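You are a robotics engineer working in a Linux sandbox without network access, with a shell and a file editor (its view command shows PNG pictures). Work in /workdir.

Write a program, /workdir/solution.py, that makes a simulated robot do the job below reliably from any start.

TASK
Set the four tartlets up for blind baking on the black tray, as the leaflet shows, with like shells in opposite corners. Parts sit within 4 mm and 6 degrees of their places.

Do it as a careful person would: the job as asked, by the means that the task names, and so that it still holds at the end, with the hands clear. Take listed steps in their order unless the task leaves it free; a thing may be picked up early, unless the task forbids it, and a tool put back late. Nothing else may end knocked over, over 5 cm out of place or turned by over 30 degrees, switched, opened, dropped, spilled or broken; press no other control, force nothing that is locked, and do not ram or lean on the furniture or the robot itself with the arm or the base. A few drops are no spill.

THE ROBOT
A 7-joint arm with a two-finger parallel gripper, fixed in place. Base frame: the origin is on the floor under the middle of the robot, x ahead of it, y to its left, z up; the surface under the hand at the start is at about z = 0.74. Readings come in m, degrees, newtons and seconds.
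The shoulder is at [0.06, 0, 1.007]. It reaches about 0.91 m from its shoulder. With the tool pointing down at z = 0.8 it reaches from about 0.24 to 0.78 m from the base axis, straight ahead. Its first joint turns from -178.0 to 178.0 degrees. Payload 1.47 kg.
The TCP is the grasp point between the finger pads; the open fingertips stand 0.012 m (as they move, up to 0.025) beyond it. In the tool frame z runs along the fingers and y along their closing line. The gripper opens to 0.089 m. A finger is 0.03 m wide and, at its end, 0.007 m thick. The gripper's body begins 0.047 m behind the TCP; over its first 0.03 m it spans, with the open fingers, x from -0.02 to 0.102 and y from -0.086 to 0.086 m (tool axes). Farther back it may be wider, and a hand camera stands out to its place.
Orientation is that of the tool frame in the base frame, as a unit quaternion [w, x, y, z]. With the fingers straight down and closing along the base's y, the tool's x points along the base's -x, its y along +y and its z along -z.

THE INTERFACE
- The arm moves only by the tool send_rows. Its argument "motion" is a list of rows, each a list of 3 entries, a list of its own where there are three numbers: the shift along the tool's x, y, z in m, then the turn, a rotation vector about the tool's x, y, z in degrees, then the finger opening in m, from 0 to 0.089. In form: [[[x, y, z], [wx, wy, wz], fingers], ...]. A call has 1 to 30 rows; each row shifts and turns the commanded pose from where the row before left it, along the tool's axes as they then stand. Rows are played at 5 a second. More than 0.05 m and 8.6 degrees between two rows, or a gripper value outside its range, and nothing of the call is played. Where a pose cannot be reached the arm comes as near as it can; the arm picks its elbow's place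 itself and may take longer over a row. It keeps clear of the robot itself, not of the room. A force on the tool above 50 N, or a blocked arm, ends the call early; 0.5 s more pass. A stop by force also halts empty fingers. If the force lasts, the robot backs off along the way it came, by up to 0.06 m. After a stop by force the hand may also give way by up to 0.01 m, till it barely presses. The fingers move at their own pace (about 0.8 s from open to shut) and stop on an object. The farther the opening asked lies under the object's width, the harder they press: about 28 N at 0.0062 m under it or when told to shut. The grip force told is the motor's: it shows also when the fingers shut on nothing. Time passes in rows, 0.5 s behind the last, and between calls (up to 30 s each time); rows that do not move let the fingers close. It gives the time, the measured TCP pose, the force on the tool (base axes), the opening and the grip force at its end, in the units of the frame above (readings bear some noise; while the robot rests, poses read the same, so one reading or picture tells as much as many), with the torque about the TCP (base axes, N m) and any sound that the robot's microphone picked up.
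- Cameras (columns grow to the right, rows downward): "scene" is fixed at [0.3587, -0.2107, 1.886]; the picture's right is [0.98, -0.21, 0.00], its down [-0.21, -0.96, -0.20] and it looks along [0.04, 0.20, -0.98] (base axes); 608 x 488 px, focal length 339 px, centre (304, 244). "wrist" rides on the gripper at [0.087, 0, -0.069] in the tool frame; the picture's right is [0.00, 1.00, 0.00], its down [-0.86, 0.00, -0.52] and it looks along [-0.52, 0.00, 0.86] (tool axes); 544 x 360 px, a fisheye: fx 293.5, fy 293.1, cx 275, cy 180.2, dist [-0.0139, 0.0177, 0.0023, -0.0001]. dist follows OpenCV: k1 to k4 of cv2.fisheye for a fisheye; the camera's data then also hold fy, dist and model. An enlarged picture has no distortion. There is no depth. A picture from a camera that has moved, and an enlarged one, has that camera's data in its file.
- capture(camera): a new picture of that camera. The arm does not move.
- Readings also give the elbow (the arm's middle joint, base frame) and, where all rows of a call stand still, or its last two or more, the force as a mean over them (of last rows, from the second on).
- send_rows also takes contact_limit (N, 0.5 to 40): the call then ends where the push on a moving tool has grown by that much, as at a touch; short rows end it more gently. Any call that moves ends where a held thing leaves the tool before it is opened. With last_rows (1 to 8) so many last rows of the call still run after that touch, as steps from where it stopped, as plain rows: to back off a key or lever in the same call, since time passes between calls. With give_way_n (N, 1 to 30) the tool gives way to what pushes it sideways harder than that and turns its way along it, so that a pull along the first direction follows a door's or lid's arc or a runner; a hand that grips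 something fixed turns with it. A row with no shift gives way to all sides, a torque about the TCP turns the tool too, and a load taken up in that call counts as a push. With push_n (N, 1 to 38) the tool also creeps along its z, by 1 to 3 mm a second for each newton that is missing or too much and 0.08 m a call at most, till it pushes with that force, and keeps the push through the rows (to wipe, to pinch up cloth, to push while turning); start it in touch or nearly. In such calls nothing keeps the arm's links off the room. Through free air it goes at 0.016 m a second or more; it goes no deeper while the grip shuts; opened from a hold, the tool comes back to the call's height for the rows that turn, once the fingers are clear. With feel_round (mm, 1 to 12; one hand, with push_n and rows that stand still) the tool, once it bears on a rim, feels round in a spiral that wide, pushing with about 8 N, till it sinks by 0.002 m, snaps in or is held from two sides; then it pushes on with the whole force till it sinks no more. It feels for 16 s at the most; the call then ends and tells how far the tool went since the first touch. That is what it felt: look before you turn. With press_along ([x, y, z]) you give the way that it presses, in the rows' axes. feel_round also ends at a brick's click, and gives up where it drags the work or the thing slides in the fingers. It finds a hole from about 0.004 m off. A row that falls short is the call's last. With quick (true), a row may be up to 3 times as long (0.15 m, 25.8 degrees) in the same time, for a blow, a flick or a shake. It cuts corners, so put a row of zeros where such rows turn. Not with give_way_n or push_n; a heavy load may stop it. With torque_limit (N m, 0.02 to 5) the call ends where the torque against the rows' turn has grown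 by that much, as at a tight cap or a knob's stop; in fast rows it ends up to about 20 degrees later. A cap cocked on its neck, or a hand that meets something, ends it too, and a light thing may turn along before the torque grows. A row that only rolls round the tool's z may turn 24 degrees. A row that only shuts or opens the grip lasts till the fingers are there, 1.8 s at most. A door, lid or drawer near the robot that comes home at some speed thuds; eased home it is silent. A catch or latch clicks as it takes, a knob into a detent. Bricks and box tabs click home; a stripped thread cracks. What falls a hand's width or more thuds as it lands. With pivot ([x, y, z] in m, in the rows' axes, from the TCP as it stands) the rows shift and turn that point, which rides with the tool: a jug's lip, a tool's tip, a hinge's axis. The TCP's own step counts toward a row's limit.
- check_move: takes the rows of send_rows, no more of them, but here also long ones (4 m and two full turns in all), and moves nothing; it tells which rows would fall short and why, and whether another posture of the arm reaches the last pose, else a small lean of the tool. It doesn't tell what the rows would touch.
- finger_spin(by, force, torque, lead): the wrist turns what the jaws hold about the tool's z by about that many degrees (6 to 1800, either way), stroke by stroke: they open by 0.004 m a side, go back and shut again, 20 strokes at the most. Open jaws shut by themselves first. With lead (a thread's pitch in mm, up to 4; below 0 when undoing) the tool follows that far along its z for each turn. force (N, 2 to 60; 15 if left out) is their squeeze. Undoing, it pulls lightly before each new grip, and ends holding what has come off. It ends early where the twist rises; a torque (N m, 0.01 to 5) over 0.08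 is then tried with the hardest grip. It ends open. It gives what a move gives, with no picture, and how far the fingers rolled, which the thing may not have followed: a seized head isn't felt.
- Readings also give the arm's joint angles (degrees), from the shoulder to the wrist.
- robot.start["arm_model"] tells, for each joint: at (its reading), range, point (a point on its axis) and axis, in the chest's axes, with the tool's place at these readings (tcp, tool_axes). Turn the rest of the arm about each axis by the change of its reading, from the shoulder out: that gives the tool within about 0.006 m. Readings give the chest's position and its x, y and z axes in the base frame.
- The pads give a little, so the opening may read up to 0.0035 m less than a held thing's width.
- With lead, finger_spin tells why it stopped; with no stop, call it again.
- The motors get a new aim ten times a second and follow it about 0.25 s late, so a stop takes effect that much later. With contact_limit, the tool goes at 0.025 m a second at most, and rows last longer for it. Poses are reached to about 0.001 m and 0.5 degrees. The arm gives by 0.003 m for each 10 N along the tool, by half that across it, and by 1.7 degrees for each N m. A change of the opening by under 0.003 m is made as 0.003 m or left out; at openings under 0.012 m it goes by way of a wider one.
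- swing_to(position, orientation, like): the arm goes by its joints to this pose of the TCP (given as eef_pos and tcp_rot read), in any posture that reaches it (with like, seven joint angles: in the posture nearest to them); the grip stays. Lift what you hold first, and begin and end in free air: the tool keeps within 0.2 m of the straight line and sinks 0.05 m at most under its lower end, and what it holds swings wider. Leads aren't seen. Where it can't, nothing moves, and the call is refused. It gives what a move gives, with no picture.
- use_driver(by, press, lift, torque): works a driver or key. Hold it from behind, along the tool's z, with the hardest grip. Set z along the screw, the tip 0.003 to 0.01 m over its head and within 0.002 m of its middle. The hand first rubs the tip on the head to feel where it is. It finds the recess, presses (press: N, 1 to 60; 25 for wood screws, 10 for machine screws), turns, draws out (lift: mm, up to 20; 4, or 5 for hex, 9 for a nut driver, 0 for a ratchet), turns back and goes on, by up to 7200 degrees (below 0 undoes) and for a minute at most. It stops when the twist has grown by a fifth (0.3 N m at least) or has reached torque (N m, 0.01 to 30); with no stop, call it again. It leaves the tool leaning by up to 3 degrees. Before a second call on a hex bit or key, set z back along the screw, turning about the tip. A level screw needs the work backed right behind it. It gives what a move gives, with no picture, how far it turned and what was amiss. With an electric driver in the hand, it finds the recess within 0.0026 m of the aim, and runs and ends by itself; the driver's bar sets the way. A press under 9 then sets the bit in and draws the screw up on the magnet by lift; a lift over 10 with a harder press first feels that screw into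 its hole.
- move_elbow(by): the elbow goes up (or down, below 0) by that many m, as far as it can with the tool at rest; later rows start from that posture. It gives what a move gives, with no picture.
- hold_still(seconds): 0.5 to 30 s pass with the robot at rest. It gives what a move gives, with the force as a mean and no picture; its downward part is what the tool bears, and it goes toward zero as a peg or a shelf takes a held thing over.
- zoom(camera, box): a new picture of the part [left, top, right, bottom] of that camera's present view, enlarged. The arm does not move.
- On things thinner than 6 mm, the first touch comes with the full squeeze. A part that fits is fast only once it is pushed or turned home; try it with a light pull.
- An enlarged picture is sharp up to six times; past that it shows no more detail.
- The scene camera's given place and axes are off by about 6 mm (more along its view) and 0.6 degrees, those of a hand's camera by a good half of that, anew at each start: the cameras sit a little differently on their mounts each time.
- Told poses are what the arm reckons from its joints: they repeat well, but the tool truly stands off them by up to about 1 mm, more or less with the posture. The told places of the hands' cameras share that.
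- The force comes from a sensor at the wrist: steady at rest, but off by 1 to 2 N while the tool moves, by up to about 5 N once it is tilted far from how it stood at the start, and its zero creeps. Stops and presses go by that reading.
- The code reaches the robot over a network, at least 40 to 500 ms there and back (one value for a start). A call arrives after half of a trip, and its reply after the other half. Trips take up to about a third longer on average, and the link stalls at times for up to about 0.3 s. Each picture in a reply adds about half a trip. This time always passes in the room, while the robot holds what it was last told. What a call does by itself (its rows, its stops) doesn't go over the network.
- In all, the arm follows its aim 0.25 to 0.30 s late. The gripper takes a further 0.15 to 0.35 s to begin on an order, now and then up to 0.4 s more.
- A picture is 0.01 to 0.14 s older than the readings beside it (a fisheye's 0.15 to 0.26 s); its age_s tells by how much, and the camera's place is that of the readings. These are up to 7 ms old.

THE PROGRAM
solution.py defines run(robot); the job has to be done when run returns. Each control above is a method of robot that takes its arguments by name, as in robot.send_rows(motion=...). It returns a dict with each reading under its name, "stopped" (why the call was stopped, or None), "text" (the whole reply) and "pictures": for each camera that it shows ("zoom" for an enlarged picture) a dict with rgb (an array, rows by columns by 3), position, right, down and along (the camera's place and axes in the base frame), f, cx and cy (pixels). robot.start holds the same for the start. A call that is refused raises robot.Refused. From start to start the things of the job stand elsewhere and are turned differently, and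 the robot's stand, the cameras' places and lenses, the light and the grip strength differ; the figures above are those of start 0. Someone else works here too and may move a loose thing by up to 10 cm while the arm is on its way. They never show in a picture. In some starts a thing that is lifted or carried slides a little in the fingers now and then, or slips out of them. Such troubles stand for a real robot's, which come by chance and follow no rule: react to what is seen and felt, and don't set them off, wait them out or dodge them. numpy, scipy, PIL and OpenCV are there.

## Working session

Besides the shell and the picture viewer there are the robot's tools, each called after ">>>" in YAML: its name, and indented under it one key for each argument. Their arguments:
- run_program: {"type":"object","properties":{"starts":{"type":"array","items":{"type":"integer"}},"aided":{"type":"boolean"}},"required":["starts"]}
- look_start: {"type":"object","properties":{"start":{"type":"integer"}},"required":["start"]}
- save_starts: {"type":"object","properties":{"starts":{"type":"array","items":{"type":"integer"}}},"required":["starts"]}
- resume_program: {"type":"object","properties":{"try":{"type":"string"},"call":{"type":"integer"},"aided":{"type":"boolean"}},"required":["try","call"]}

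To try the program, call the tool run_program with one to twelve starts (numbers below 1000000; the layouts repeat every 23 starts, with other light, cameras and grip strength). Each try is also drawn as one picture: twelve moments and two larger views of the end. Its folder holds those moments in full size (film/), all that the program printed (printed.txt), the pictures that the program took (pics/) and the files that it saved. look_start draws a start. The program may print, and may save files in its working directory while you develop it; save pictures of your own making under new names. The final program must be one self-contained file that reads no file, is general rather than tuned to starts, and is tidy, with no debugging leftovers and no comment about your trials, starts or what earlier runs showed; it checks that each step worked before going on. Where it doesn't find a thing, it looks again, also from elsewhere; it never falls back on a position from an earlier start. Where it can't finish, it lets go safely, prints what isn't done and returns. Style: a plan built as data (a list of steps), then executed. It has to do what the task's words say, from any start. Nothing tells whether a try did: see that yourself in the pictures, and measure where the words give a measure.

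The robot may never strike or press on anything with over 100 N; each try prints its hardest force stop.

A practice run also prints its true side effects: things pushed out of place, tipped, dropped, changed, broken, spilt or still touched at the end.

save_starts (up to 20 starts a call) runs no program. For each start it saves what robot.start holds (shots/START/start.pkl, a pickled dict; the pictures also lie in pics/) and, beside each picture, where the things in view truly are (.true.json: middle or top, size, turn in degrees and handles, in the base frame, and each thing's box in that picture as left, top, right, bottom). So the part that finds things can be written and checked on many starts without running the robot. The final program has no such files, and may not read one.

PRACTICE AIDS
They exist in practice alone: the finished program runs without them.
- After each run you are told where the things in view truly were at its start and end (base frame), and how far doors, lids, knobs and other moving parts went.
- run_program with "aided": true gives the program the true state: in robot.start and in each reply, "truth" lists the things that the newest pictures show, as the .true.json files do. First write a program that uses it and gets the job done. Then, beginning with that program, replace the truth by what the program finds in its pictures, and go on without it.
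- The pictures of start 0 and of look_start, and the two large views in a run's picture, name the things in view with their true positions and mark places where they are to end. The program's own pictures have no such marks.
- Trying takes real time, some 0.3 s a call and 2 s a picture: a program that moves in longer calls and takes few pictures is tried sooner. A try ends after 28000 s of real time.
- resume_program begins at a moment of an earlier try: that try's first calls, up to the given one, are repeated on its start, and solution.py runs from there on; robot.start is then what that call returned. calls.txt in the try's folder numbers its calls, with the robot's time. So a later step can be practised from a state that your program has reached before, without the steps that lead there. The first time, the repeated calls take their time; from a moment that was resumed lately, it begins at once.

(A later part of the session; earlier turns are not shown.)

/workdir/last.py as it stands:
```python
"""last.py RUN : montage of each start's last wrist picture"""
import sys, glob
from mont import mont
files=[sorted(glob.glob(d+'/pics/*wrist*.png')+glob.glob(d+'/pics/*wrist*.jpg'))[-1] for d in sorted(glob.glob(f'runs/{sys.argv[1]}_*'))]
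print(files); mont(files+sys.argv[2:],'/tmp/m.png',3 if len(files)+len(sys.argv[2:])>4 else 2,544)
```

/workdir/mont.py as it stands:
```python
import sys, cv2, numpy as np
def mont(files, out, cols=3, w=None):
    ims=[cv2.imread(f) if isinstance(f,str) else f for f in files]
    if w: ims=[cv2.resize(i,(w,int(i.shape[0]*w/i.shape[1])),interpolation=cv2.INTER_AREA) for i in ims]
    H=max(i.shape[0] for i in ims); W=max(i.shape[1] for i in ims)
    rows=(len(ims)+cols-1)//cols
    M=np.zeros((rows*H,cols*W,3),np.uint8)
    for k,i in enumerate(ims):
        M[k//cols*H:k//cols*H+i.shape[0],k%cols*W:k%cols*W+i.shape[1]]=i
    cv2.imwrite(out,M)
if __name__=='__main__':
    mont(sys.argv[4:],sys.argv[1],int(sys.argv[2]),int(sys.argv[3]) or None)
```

View /tmp/m.png

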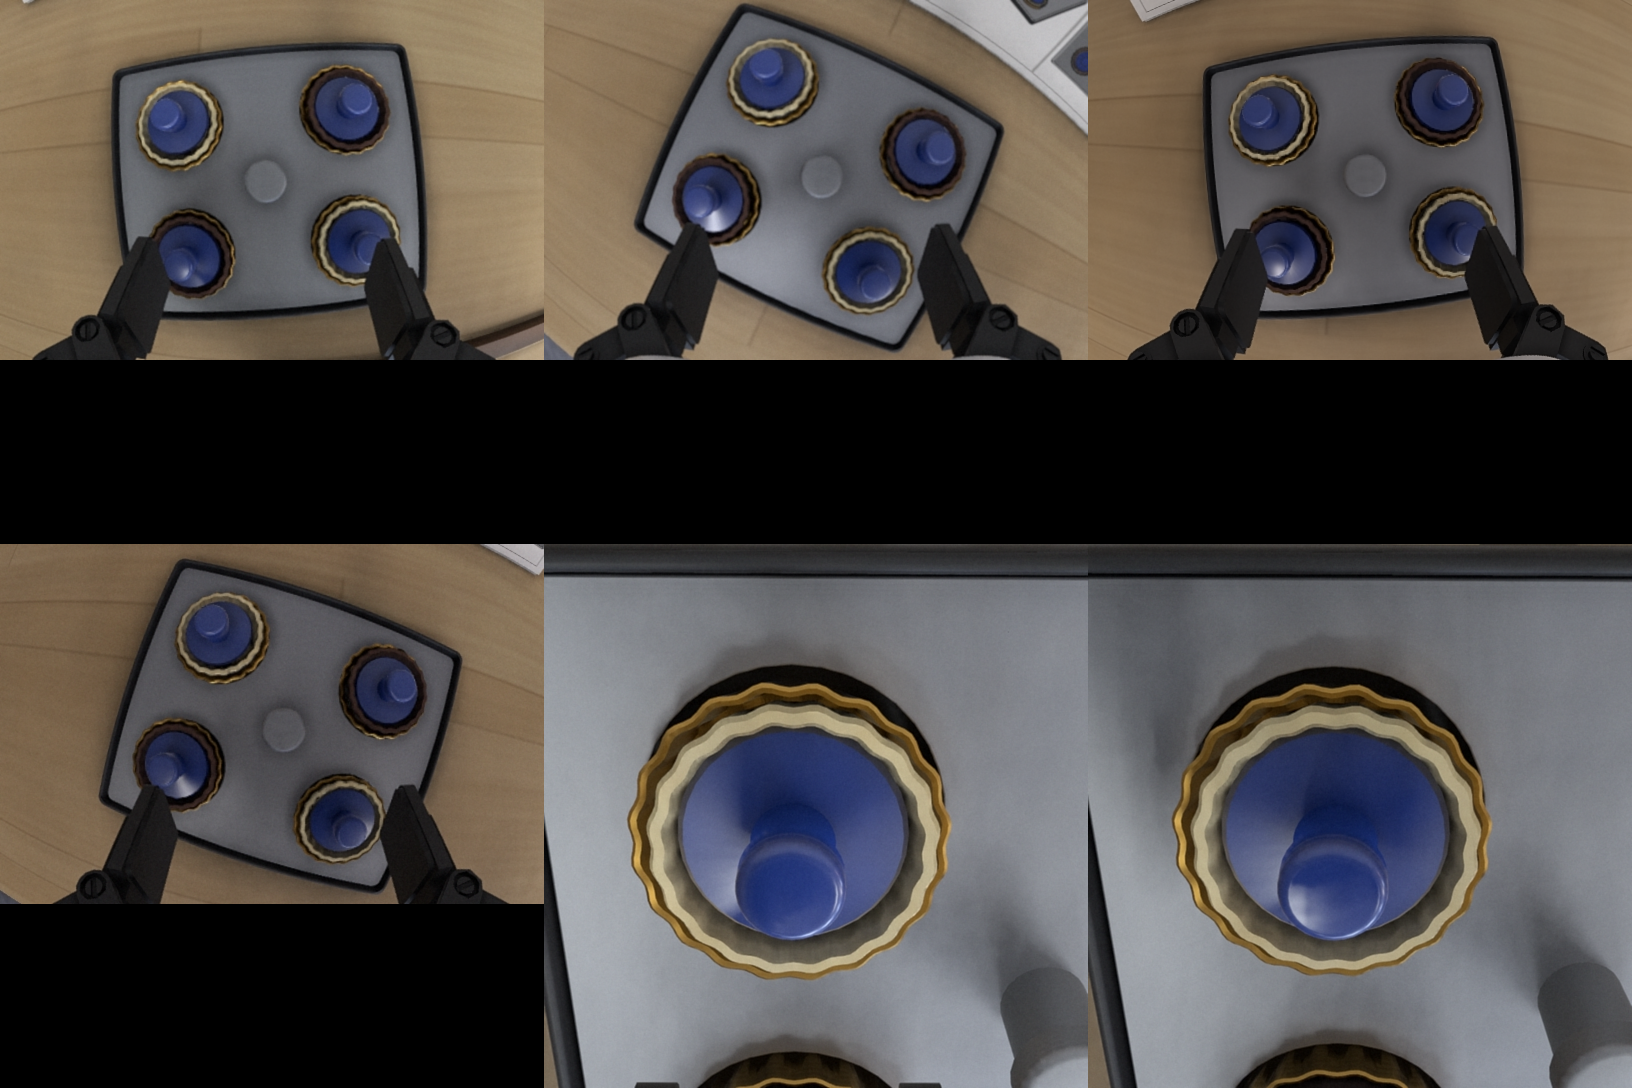

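>>> run_program:
  starts: [12,13,14,15,16]

```text
start 12: the program ran to its end; ended at 634 s after 310 calls; force stops 0; side effects: none; picture: runs/033_start12/film.png
truly, at the start (base frame, m): baking tray middle [0.397, 0.459, 0.749], turned -38.0 degrees; tin frame middle [0.21, 0.669, 0.76], turned -40.0 degrees; fluted tin middle [0.063, 0.579, 0.749], turned -65.0 degrees; fluted tin middle [0.153, 0.463, 0.749], turned 74.0 degrees; fluted tin middle [0.053, 0.772, 0.749], turned 85.0 degrees; fluted tin middle [0.23, 0.392, 0.749], turned 3.0 degrees; loose bottom middle [0.4, 0.207, 0.755], turned -38.0 degrees; loose bottom middle [0.46, 0.16, 0.755], turned -38.0 degrees; loose bottom middle [0.519, 0.113, 0.755], turned -38.0 degrees; loose bottom middle [0.579, 0.065, 0.755], turned -38.0 degrees; plain tartlet shell middle [0.545, 0.344, 0.749], turned 159.0 degrees; cocoa tartlet shell middle [0.359, 0.285, 0.749], turned -51.0 degrees; cocoa tartlet shell middle [0.668, 0.248, 0.749], turned 138.0 degrees; plain tartlet shell middle [0.526, 0.232, 0.749], turned -132.0 degrees; pie weight middle [0.72, 0.379, 0.757], turned -93.0 degrees; pie weight middle [0.689, 0.135, 0.757], turned 83.0 degrees
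truly, at the end (base frame, m): baking tray middle [0.397, 0.459, 0.749], turned -38.0 degrees; tin frame middle [0.397, 0.459, 0.764], turned -38.0 degrees; fluted tin middle [0.463, 0.458, 0.753], turned -110.0 degrees; fluted tin middle [0.411, 0.394, 0.753], turned 51.0 degrees; fluted tin middle [0.381, 0.523, 0.753], turned 52.0 degrees; fluted tin middle [0.33, 0.458, 0.753], turned -20.0 degrees; loose bottom middle [0.331, 0.458, 0.747], turned 39.0 degrees; loose bottom middle [0.462, 0.458, 0.747], turned 36.0 degrees; loose bottom middle [0.381, 0.523, 0.747], turned 43.0 degrees; plain tartlet shell middle [0.382, 0.523, 0.756], turned 177.0 degrees; cocoa tartlet shell middle [0.33, 0.459, 0.756], turned -57.0 degrees; cocoa tartlet shell middle [0.464, 0.459, 0.756], turned 160.0 degrees; plain tartlet shell middle [0.411, 0.394, 0.756], turned -111.0 degrees; pie weight middle [0.382, 0.523, 0.768], turned -94.0 degrees; pie weight middle [0.413, 0.394, 0.768], turned 121.0 degrees; pie weight middle [0.329, 0.46, 0.768], turned -127.0 degrees
loose bottom into corner (1, -1): the loose bottom lies tilted
pie weight into corner (1, -1): the pie weight is not where it was seen
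the four tartlets are set up

start 13: the program ran to its end; ended at 558 s after 276 calls; force stops 0; side effects: none; picture: runs/033_start13/film.png
truly, at the start (base frame, m): baking tray middle [0.447, 0.512, 0.749], turned 138.0 degrees; tin frame middle [0.311, 0.81, 0.76], turned -49.0 degrees; fluted tin middle [0.118, 0.725, 0.749], turned -173.0 degrees; fluted tin middle [0.136, 0.553, 0.749], turned -26.0 degrees; fluted tin middle [0.031, 0.654, 0.749], turned -36.0 degrees; fluted tin middle [0.283, 0.604, 0.749], turned -137.0 degrees; loose bottom middle [0.421, 0.251, 0.755], turned -33.0 degrees; loose bottom middle [0.485, 0.21, 0.755], turned -33.0 degrees; loose bottom middle [0.549, 0.169, 0.755], turned -33.0 degrees; loose bottom middle [0.613, 0.128, 0.755], turned -33.0 degrees; plain tartlet shell middle [0.244, 0.502, 0.749], turned -41.0 degrees; cocoa tartlet shell middle [0.697, 0.077, 0.749], turned 114.0 degrees; cocoa tartlet shell middle [0.759, 0.17, 0.749], turned 6.0 degrees; plain tartlet shell middle [0.58, 0.292, 0.749], turned -111.0 degrees; pie weight middle [0.744, 0.283, 0.757], turned -110.0 degrees; pie weight middle [0.667, 0.261, 0.757], turned -65.0 degrees
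truly, at the end (base frame, m): baking tray middle [0.448, 0.512, 0.749], turned 138.0 degrees; tin frame middle [0.448, 0.512, 0.764], turned -42.0 degrees; fluted tin middle [0.437, 0.577, 0.753], turned 156.0 degrees; fluted tin middle [0.382, 0.516, 0.753], turned -60.0 degrees; fluted tin middle [0.514, 0.508, 0.753], turned -77.0 degrees; fluted tin middle [0.46, 0.446, 0.753], turned -150.0 degrees; loose bottom middle [0.46, 0.445, 0.747], turned 30.0 degrees; loose bottom middle [0.437, 0.576, 0.747], turned 42.0 degrees; plain tartlet shell middle [0.46, 0.447, 0.756], turned -59.0 degrees; cocoa tartlet shell middle [0.381, 0.515, 0.756], turned 155.0 degrees; cocoa tartlet shell middle [0.514, 0.507, 0.756], turned 47.0 degrees; plain tartlet shell middle [0.436, 0.576, 0.756], turned -79.0 degrees; pie weight middle [0.437, 0.576, 0.768], turned -65.0 degrees; pie weight middle [0.458, 0.446, 0.768], turned -40.0 degrees; pie weight middle [0.514, 0.507, 0.768], turned -115.0 degrees; pie weight middle [0.38, 0.516, 0.768], turned 19.0 degrees
the four tartlets are set up

start 14: the program ran to its end; ended at 585 s after 281 calls; force stops 0; side effects: none; picture: runs/033_start14/film.png
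truly, at the start (base frame, m): baking tray middle [0.655, 0.183, 0.749], turned -3.0 degrees; tin frame middle [0.679, 0.468, 0.76], turned -98.0 degrees; fluted tin middle [0.502, 0.454, 0.749], turned 173.0 degrees; fluted tin middle [0.555, 0.666, 0.749], turned -37.0 degrees; fluted tin middle [0.481, 0.568, 0.749], turned -74.0 degrees; fluted tin middle [0.483, 0.329, 0.749], turned -72.0 degrees; loose bottom middle [0.472, -0.033, 0.755], turned -90.0 degrees; loose bottom middle [0.472, -0.109, 0.755], turned -90.0 degrees; loose bottom middle [0.472, -0.185, 0.755], turned -90.0 degrees; loose bottom middle [0.473, -0.261, 0.755], turned -90.0 degrees; plain tartlet shell middle [0.483, 0.228, 0.749], turned 13.0 degrees; cocoa tartlet shell middle [0.694, -0.39, 0.749], turned 143.0 degrees; cocoa tartlet shell middle [0.648, -0.257, 0.749], turned 24.0 degrees; plain tartlet shell middle [0.668, -0.072, 0.749], turned -7.0 degrees; pie weight middle [0.699, 0.019, 0.757], turned -140.0 degrees; pie weight middle [0.789, -0.134, 0.757], turned 87.0 degrees
truly, at the end (base frame, m): baking tray middle [0.655, 0.183, 0.749], turned -3.0 degrees; tin frame middle [0.655, 0.184, 0.764], turned 177.0 degrees; fluted tin middle [0.604, 0.227, 0.753], turned 140.0 degrees; fluted tin middle [0.704, 0.14, 0.753], turned -75.0 degrees; fluted tin middle [0.601, 0.144, 0.753], turned -109.0 degrees; fluted tin middle [0.708, 0.222, 0.753], turned -92.0 degrees; loose bottom middle [0.709, 0.222, 0.747], turned 4.0 degrees; loose bottom middle [0.603, 0.227, 0.747], turned -8.0 degrees; loose bottom middle [0.704, 0.14, 0.747], turned -12.0 degrees; plain tartlet shell middle [0.604, 0.228, 0.756], turned -21.0 degrees; cocoa tartlet shell middle [0.601, 0.145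, 0.756], turned -166.0 degrees; cocoa tartlet shell middle [0.709, 0.222, 0.756], turned 70.0 degrees; plain tartlet shell middle [0.705, 0.139, 0.756], turned 15.0 degrees; pie weight middle [0.602, 0.144, 0.768], turned -126.0 degrees; pie weight middle [0.705, 0.14, 0.768], turned 110.0 degrees; pie weight middle [0.71, 0.222, 0.768], turned 29.0 degrees
plain shell into corner (-1, 1): the plain shell is not where it was seen
the four tartlets are set up

start 15: the program ran to its end; ended at 660 s after 302 calls; force stops 0; side effects: none; picture: runs/033_start15/film.png
truly, at the start (base frame, m): baking tray middle [0.55, 0.158, 0.749], turned -101.0 degrees; tin frame middle [0.566, 0.495, 0.76], turned 175.0 degrees; fluted tin middle [0.395, 0.515, 0.749], turned 85.0 degrees; fluted tin middle [0.379, 0.148, 0.749], turned 170.0 degrees; fluted tin middle [0.385, 0.422, 0.749], turned 24.0 degrees; fluted tin middle [0.379, 0.298, 0.749], turned -42.0 degrees; loose bottom middle [0.381, -0.037, 0.755], turned -93.0 degrees; loose bottom middle [0.377, -0.113, 0.755], turned -93.0 degrees; loose bottom middle [0.374, -0.189, 0.755], turned -93.0 degrees; loose bottom middle [0.37, -0.265, 0.755], turned -93.0 degrees; plain tartlet shell middle [0.664, -0.054, 0.749], turned -86.0 degrees; cocoa tartlet shell middle [0.444, -0.342, 0.749], turned -26.0 degrees; cocoa tartlet shell middle [0.542, -0.104, 0.749], turned 20.0 degrees; plain tartlet shell middle [0.498, -0.226, 0.749], turned -126.0 degrees; pie weight middle [0.589, -0.007, 0.757], turned 117.0 degrees; pie weight middle [0.477, -0.431, 0.757], turned 146.0 degrees
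truly, at the end (base frame, m): baking tray middle [0.55, 0.158, 0.749], turned -101.0 degrees; tin frame middle [0.55, 0.158, 0.764], turned 79.0 degrees; fluted tin middle [0.601, 0.201, 0.753], turned 44.0 degrees; fluted tin middle [0.52, 0.216, 0.753], turned 134.0 degrees; fluted tin middle [0.581, 0.099, 0.753], turned -48.0 degrees; fluted tin middle [0.5, 0.115, 0.753], turned -64.0 degrees; loose bottom middle [0.52, 0.217, 0.747], turned 8.0 degrees; loose bottom middle [0.5, 0.115, 0.747], turned 3.0 degrees; loose bottom middle [0.601, 0.201, 0.747], turned 8.0 degrees; plain tartlet shell middle [0.6, 0.202, 0.756], turned -63.0 degrees; cocoa tartlet shell middle [0.582, 0.099, 0.756], turned 6.0 degrees; cocoa tartlet shell middle [0.52, 0.217, 0.756], turned 26.0 degrees; plain tartlet shell middle [0.5, 0.113, 0.756], turned -84.0 degrees; pie weight middle [0.519, 0.218, 0.768], turned 142.0 degrees; pie weight middle [0.582, 0.099, 0.768], turned -157.0 degrees; pie weight middle [0.6, 0.202, 0.768], turned -57.0 degrees
frame into the tray: the hand was stopped in row 7: the held thing left the tool; the commanded pose is now the measured one
cocoa shell into corner (-1, -1): the fingers did not close on the cocoa shell
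the four tartlets are set up

start 16: the program ran to its end; ended at 606 s after 281 calls; force stops 0; side effects: none; picture: runs/033_start16/film.png
truly, at the start (base frame, m): baking tray middle [0.39, 0.513, 0.749], turned 128.0 degrees; tin frame middle [0.224, 0.733, 0.76], turned 125.0 degrees; fluted tin middle [-0.102, 0.745, 0.749], turned 99.0 degrees; fluted tin middle [0.275, 0.391, 0.749], turned -34.0 degrees; fluted tin middle [0.01, 0.697, 0.749], turned 67.0 degrees; fluted tin middle [0.316, 0.299, 0.749], turned -94.0 degrees; loose bottom middle [0.388, 0.239, 0.755], turned -49.0 degrees; loose bottom middle [0.438, 0.182, 0.755], turned -49.0 degrees; loose bottom middle [0.489, 0.125, 0.755], turned -49.0 degrees; loose bottom middle [0.539, 0.068, 0.755], turned -49.0 degrees; plain tartlet shell middle [0.605, 0.353, 0.749], turned -58.0 degrees; cocoa tartlet shell middle [0.689, 0.143, 0.749], turned -180.0 degrees; cocoa tartlet shell middle [0.688, -0.003, 0.749], turned -70.0 degrees; plain tartlet shell middle [0.593, 0.458, 0.749], turned 121.0 degrees; pie weight middle [0.43, 0.312, 0.757], turned -56.0 degrees; pie weight middle [0.513, 0.34, 0.757], turned 114.0 degrees
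truly, at the end (base frame, m): baking tray middle [0.39, 0.513, 0.749], turned 128.0 degrees; tin frame middle [0.391, 0.514, 0.764], turned 127.0 degrees; fluted tin middle [0.391, 0.579, 0.753], turned 55.0 degrees; fluted tin middle [0.389, 0.447, 0.753], turned -36.0 degrees; fluted tin middle [0.454, 0.498, 0.753], turned 1.0 degrees; fluted tin middle [0.326, 0.53, 0.753], turned -108.0 degrees; loose bottom middle [0.454, 0.497, 0.747], turned 21.0 degrees; loose bottom middle [0.391, 0.579, 0.747], turned 43.0 degrees; plain tartlet shell middle [0.389, 0.447, 0.756], turned -35.0 degrees; cocoa tartlet shell middle [0.455, 0.498, 0.756], turned -159.0 degrees; cocoa tartlet shell middle [0.326, 0.53, 0.756], turned -35.0 degrees; plain tartlet shell middle [0.391, 0.58, 0.756], turned 128.0 degrees; pie weight middle [0.326, 0.531, 0.768], turned -34.0 degrees; pie weight middle [0.455, 0.498, 0.768], turned 127.0 degrees; pie weight middle [0.39, 0.448, 0.768], turned 158.0 degrees; pie weight middle [0.391, 0.581, 0.768], turned 68.0 degrees
the four tartlets are set up
```

```bash
cd /workdir; python ends.py <<'E'
12 | 397 459 -38 | 397 459 -38 | 463 458 -110 411 394 51 381 523 52 330 458 -20 | 382 523 177 330 459 -57c 464 459 160c 411 394 -111 | 382 523 413 394 329 460
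13 | 448 512 138 | 448 512 -42 | 437 577 156 382 516 -60 514 508 -77 460 446 -150 | 460 447 -59 381 515 155c 514 507 47c 436 576 -79 | 437 576 458 446 514 507 380 516
14 | 655 183 -3 | 655 184 177 | 604 227 140 704 140 -75 601 144 -109 708 222 -92 | 604 228 -21 601 145 -166c 709 222 70c 705 139 15 | 602 144 705 140 710 222
15 | 550 158 -101 | 550 158 79 | 601 201 44 520 216 134 581 99 -48 500 115 -64 | 600 202 -63 582 99 6c 520 217 26c 500 113 -84 | 519 218 582 99 600 202
16 | 390 513 128 | 391 514 127 | 391 579 55 389 447 -36 454 498 1 326 530 -108 | 389 447 -35 455 498 -159c 326 530 -35c 391 580 128 | 326 531 455 498 390 448 391 581
E
python last.py 033
```

```text
12: frame 0.0mm/0deg | tins 1.9mm/1deg n=4 | shells 1.9mm/1deg n=4 | cocoa [1, 1] | weights 2.2mm n=3
13: frame 0.0mm/0deg | tins 1.1mm/1deg n=4 | shells 1.6mm/1deg n=4 | cocoa [1, 1] | weights 1.9mm n=4
14: frame 1.0mm/0deg | tins 1.3mm/2deg n=4 | shells 1.8mm/1deg n=4 | cocoa [1, 1] | weights 1.3mm n=3
15: frame 0.0mm/0deg | tins 0.9mm/1deg n=4 | shells 1.8mm/2deg n=4 | cocoa [1, 1] | weights 1.7mm n=3
16: frame 1.4mm/1deg | tins 1.3mm/2deg n=4 | shells 1.3mm/1deg n=4 | cocoa [1, 1] | weights 2.3mm n=4
['runs/033_start12/pics/354_wrist.png', 'runs/033_start13/pics/319_wrist.png', 'runs/033_start14/pics/323_wrist.png', 'runs/033_start15/pics/342_wrist.png', 'runs/033_start16/pics/321_wrist.png']
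```

View /tmp/m.png

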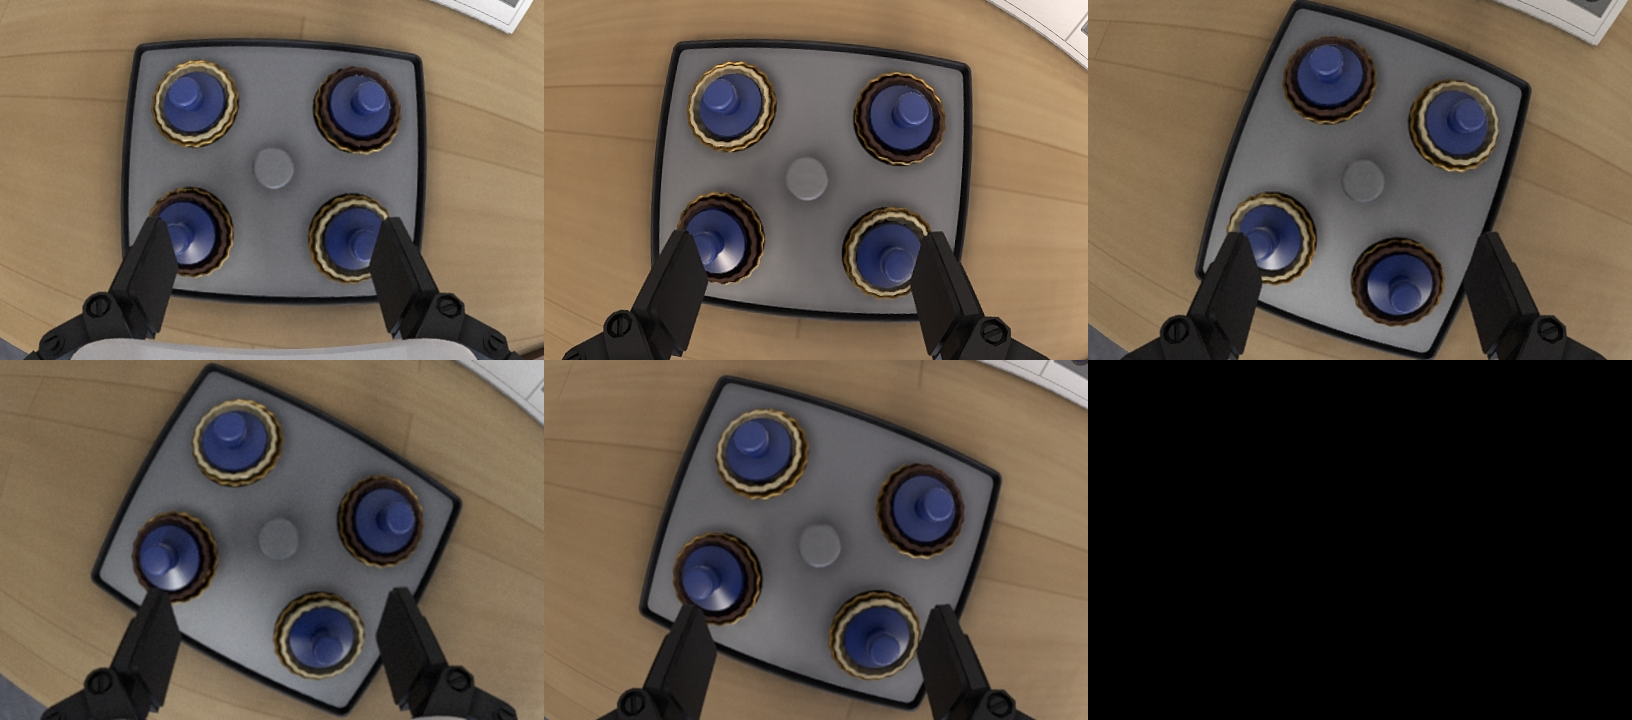

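View /workdir/runs/033_start14/film.png

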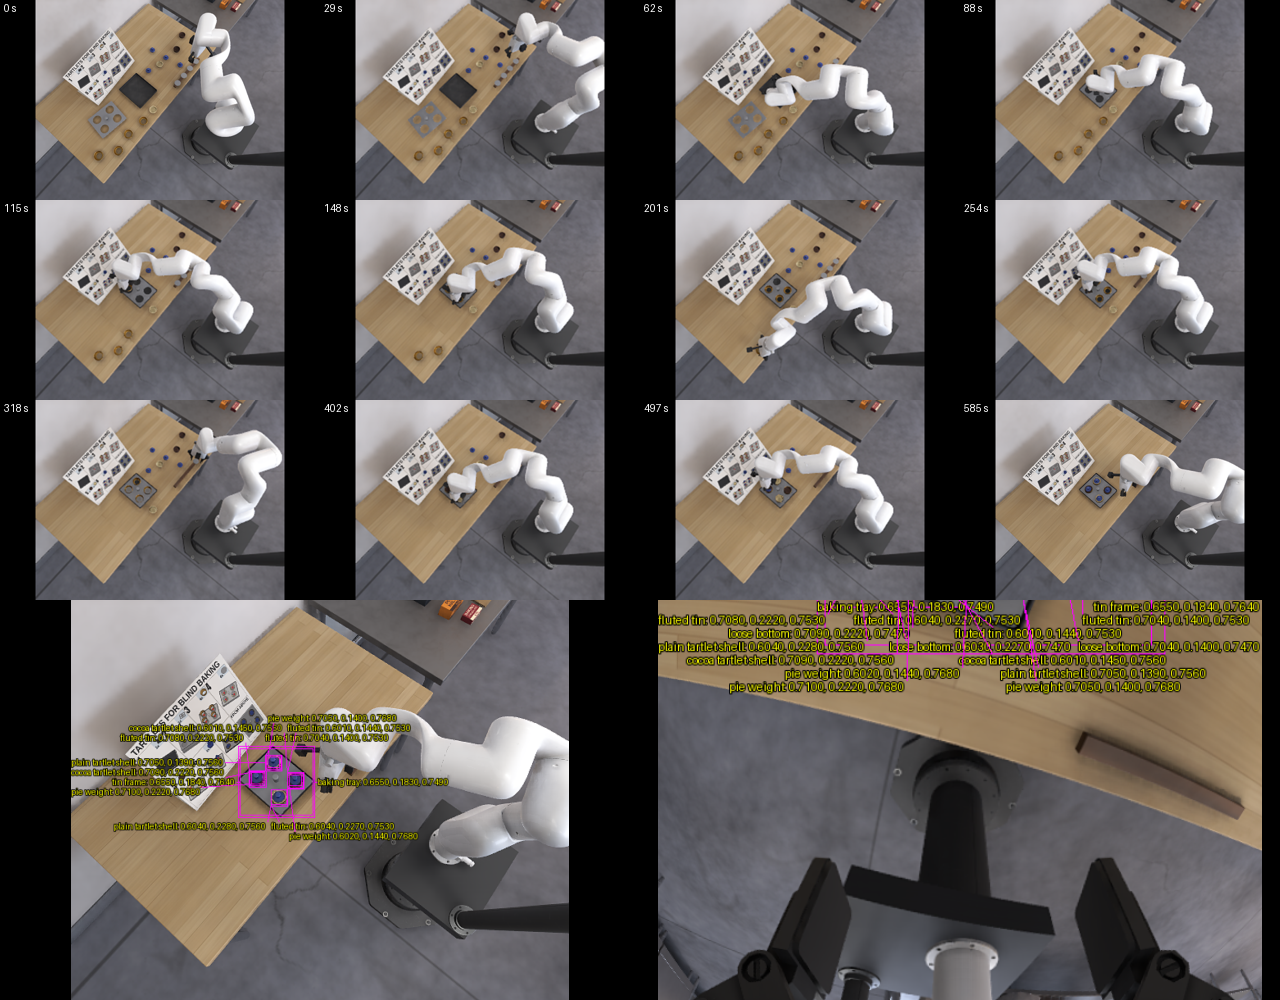

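```bash
cd /workdir && cat > leaf.py <<'E'
import sys, glob, json, cv2, numpy as np
from mont import mont
files=[]
for d in sorted(glob.glob(f'runs/{sys.argv[1]}_*')):
    ps=sorted(glob.glob(d+'/pics/*wrist.png'))[:12]
    def sc(p):
        im=cv2.imread(p).astype(int); return ((im.min(2)>150)&(im.max(2)-im.min(2)<25))[:, 120:424].sum()
    p=max(ps,key=sc); im=cv2.imread(p)[:200,72:472]; o=f'/tmp/leaf_{d[-2:]}.png'; cv2.imwrite(o,cv2.resize(im,None,fx=2,fy=2,interpolation=cv2.INTER_CUBIC)); files.append(o)
rows=[np.hstack([cv2.imread(f) for f in (files+files[:1])[i:i+2]]) for i in range(0,len(files),2)]
cv2.imwrite('/tmp/m.png',np.vstack(rows))
E
python leaf.py 033; sed -n 28,60p runs/033_start15/calls.txt | tr '\n' ';'
```

```text
28 54.0 s send_rows;29 54.2 s zoom;30 65.1 s send_rows;31 66.6 s send_rows;32 66.8 s capture;33 72.1 s send_rows;34 73.7 s send_rows;35 73.8 s capture;36 76.8 s send_rows;37 80.5 s send_rows;38 82.6 s send_rows;39 84.6 s send_rows;40 87.4 s send_rows;41 87.5 s capture;42 92.5 s send_rows;43 94.0 s send_rows;44 94.2 s capture;45 99.0 s send_rows;46 99.2 s capture;47 102.2 s send_rows;48 105.9 s send_rows;49 107.9 s send_rows;50 113.5 s send_rows;51 115.0 s send_rows;52 115.2 s capture;53 117.3 s send_rows;54 121.9 s send_rows;55 123.7 s send_rows;56 125.4 s send_rows;57 128.2 s send_rows;58 128.3 s capture;59 130.6 s send_rows;60 130.8 s capture;
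```

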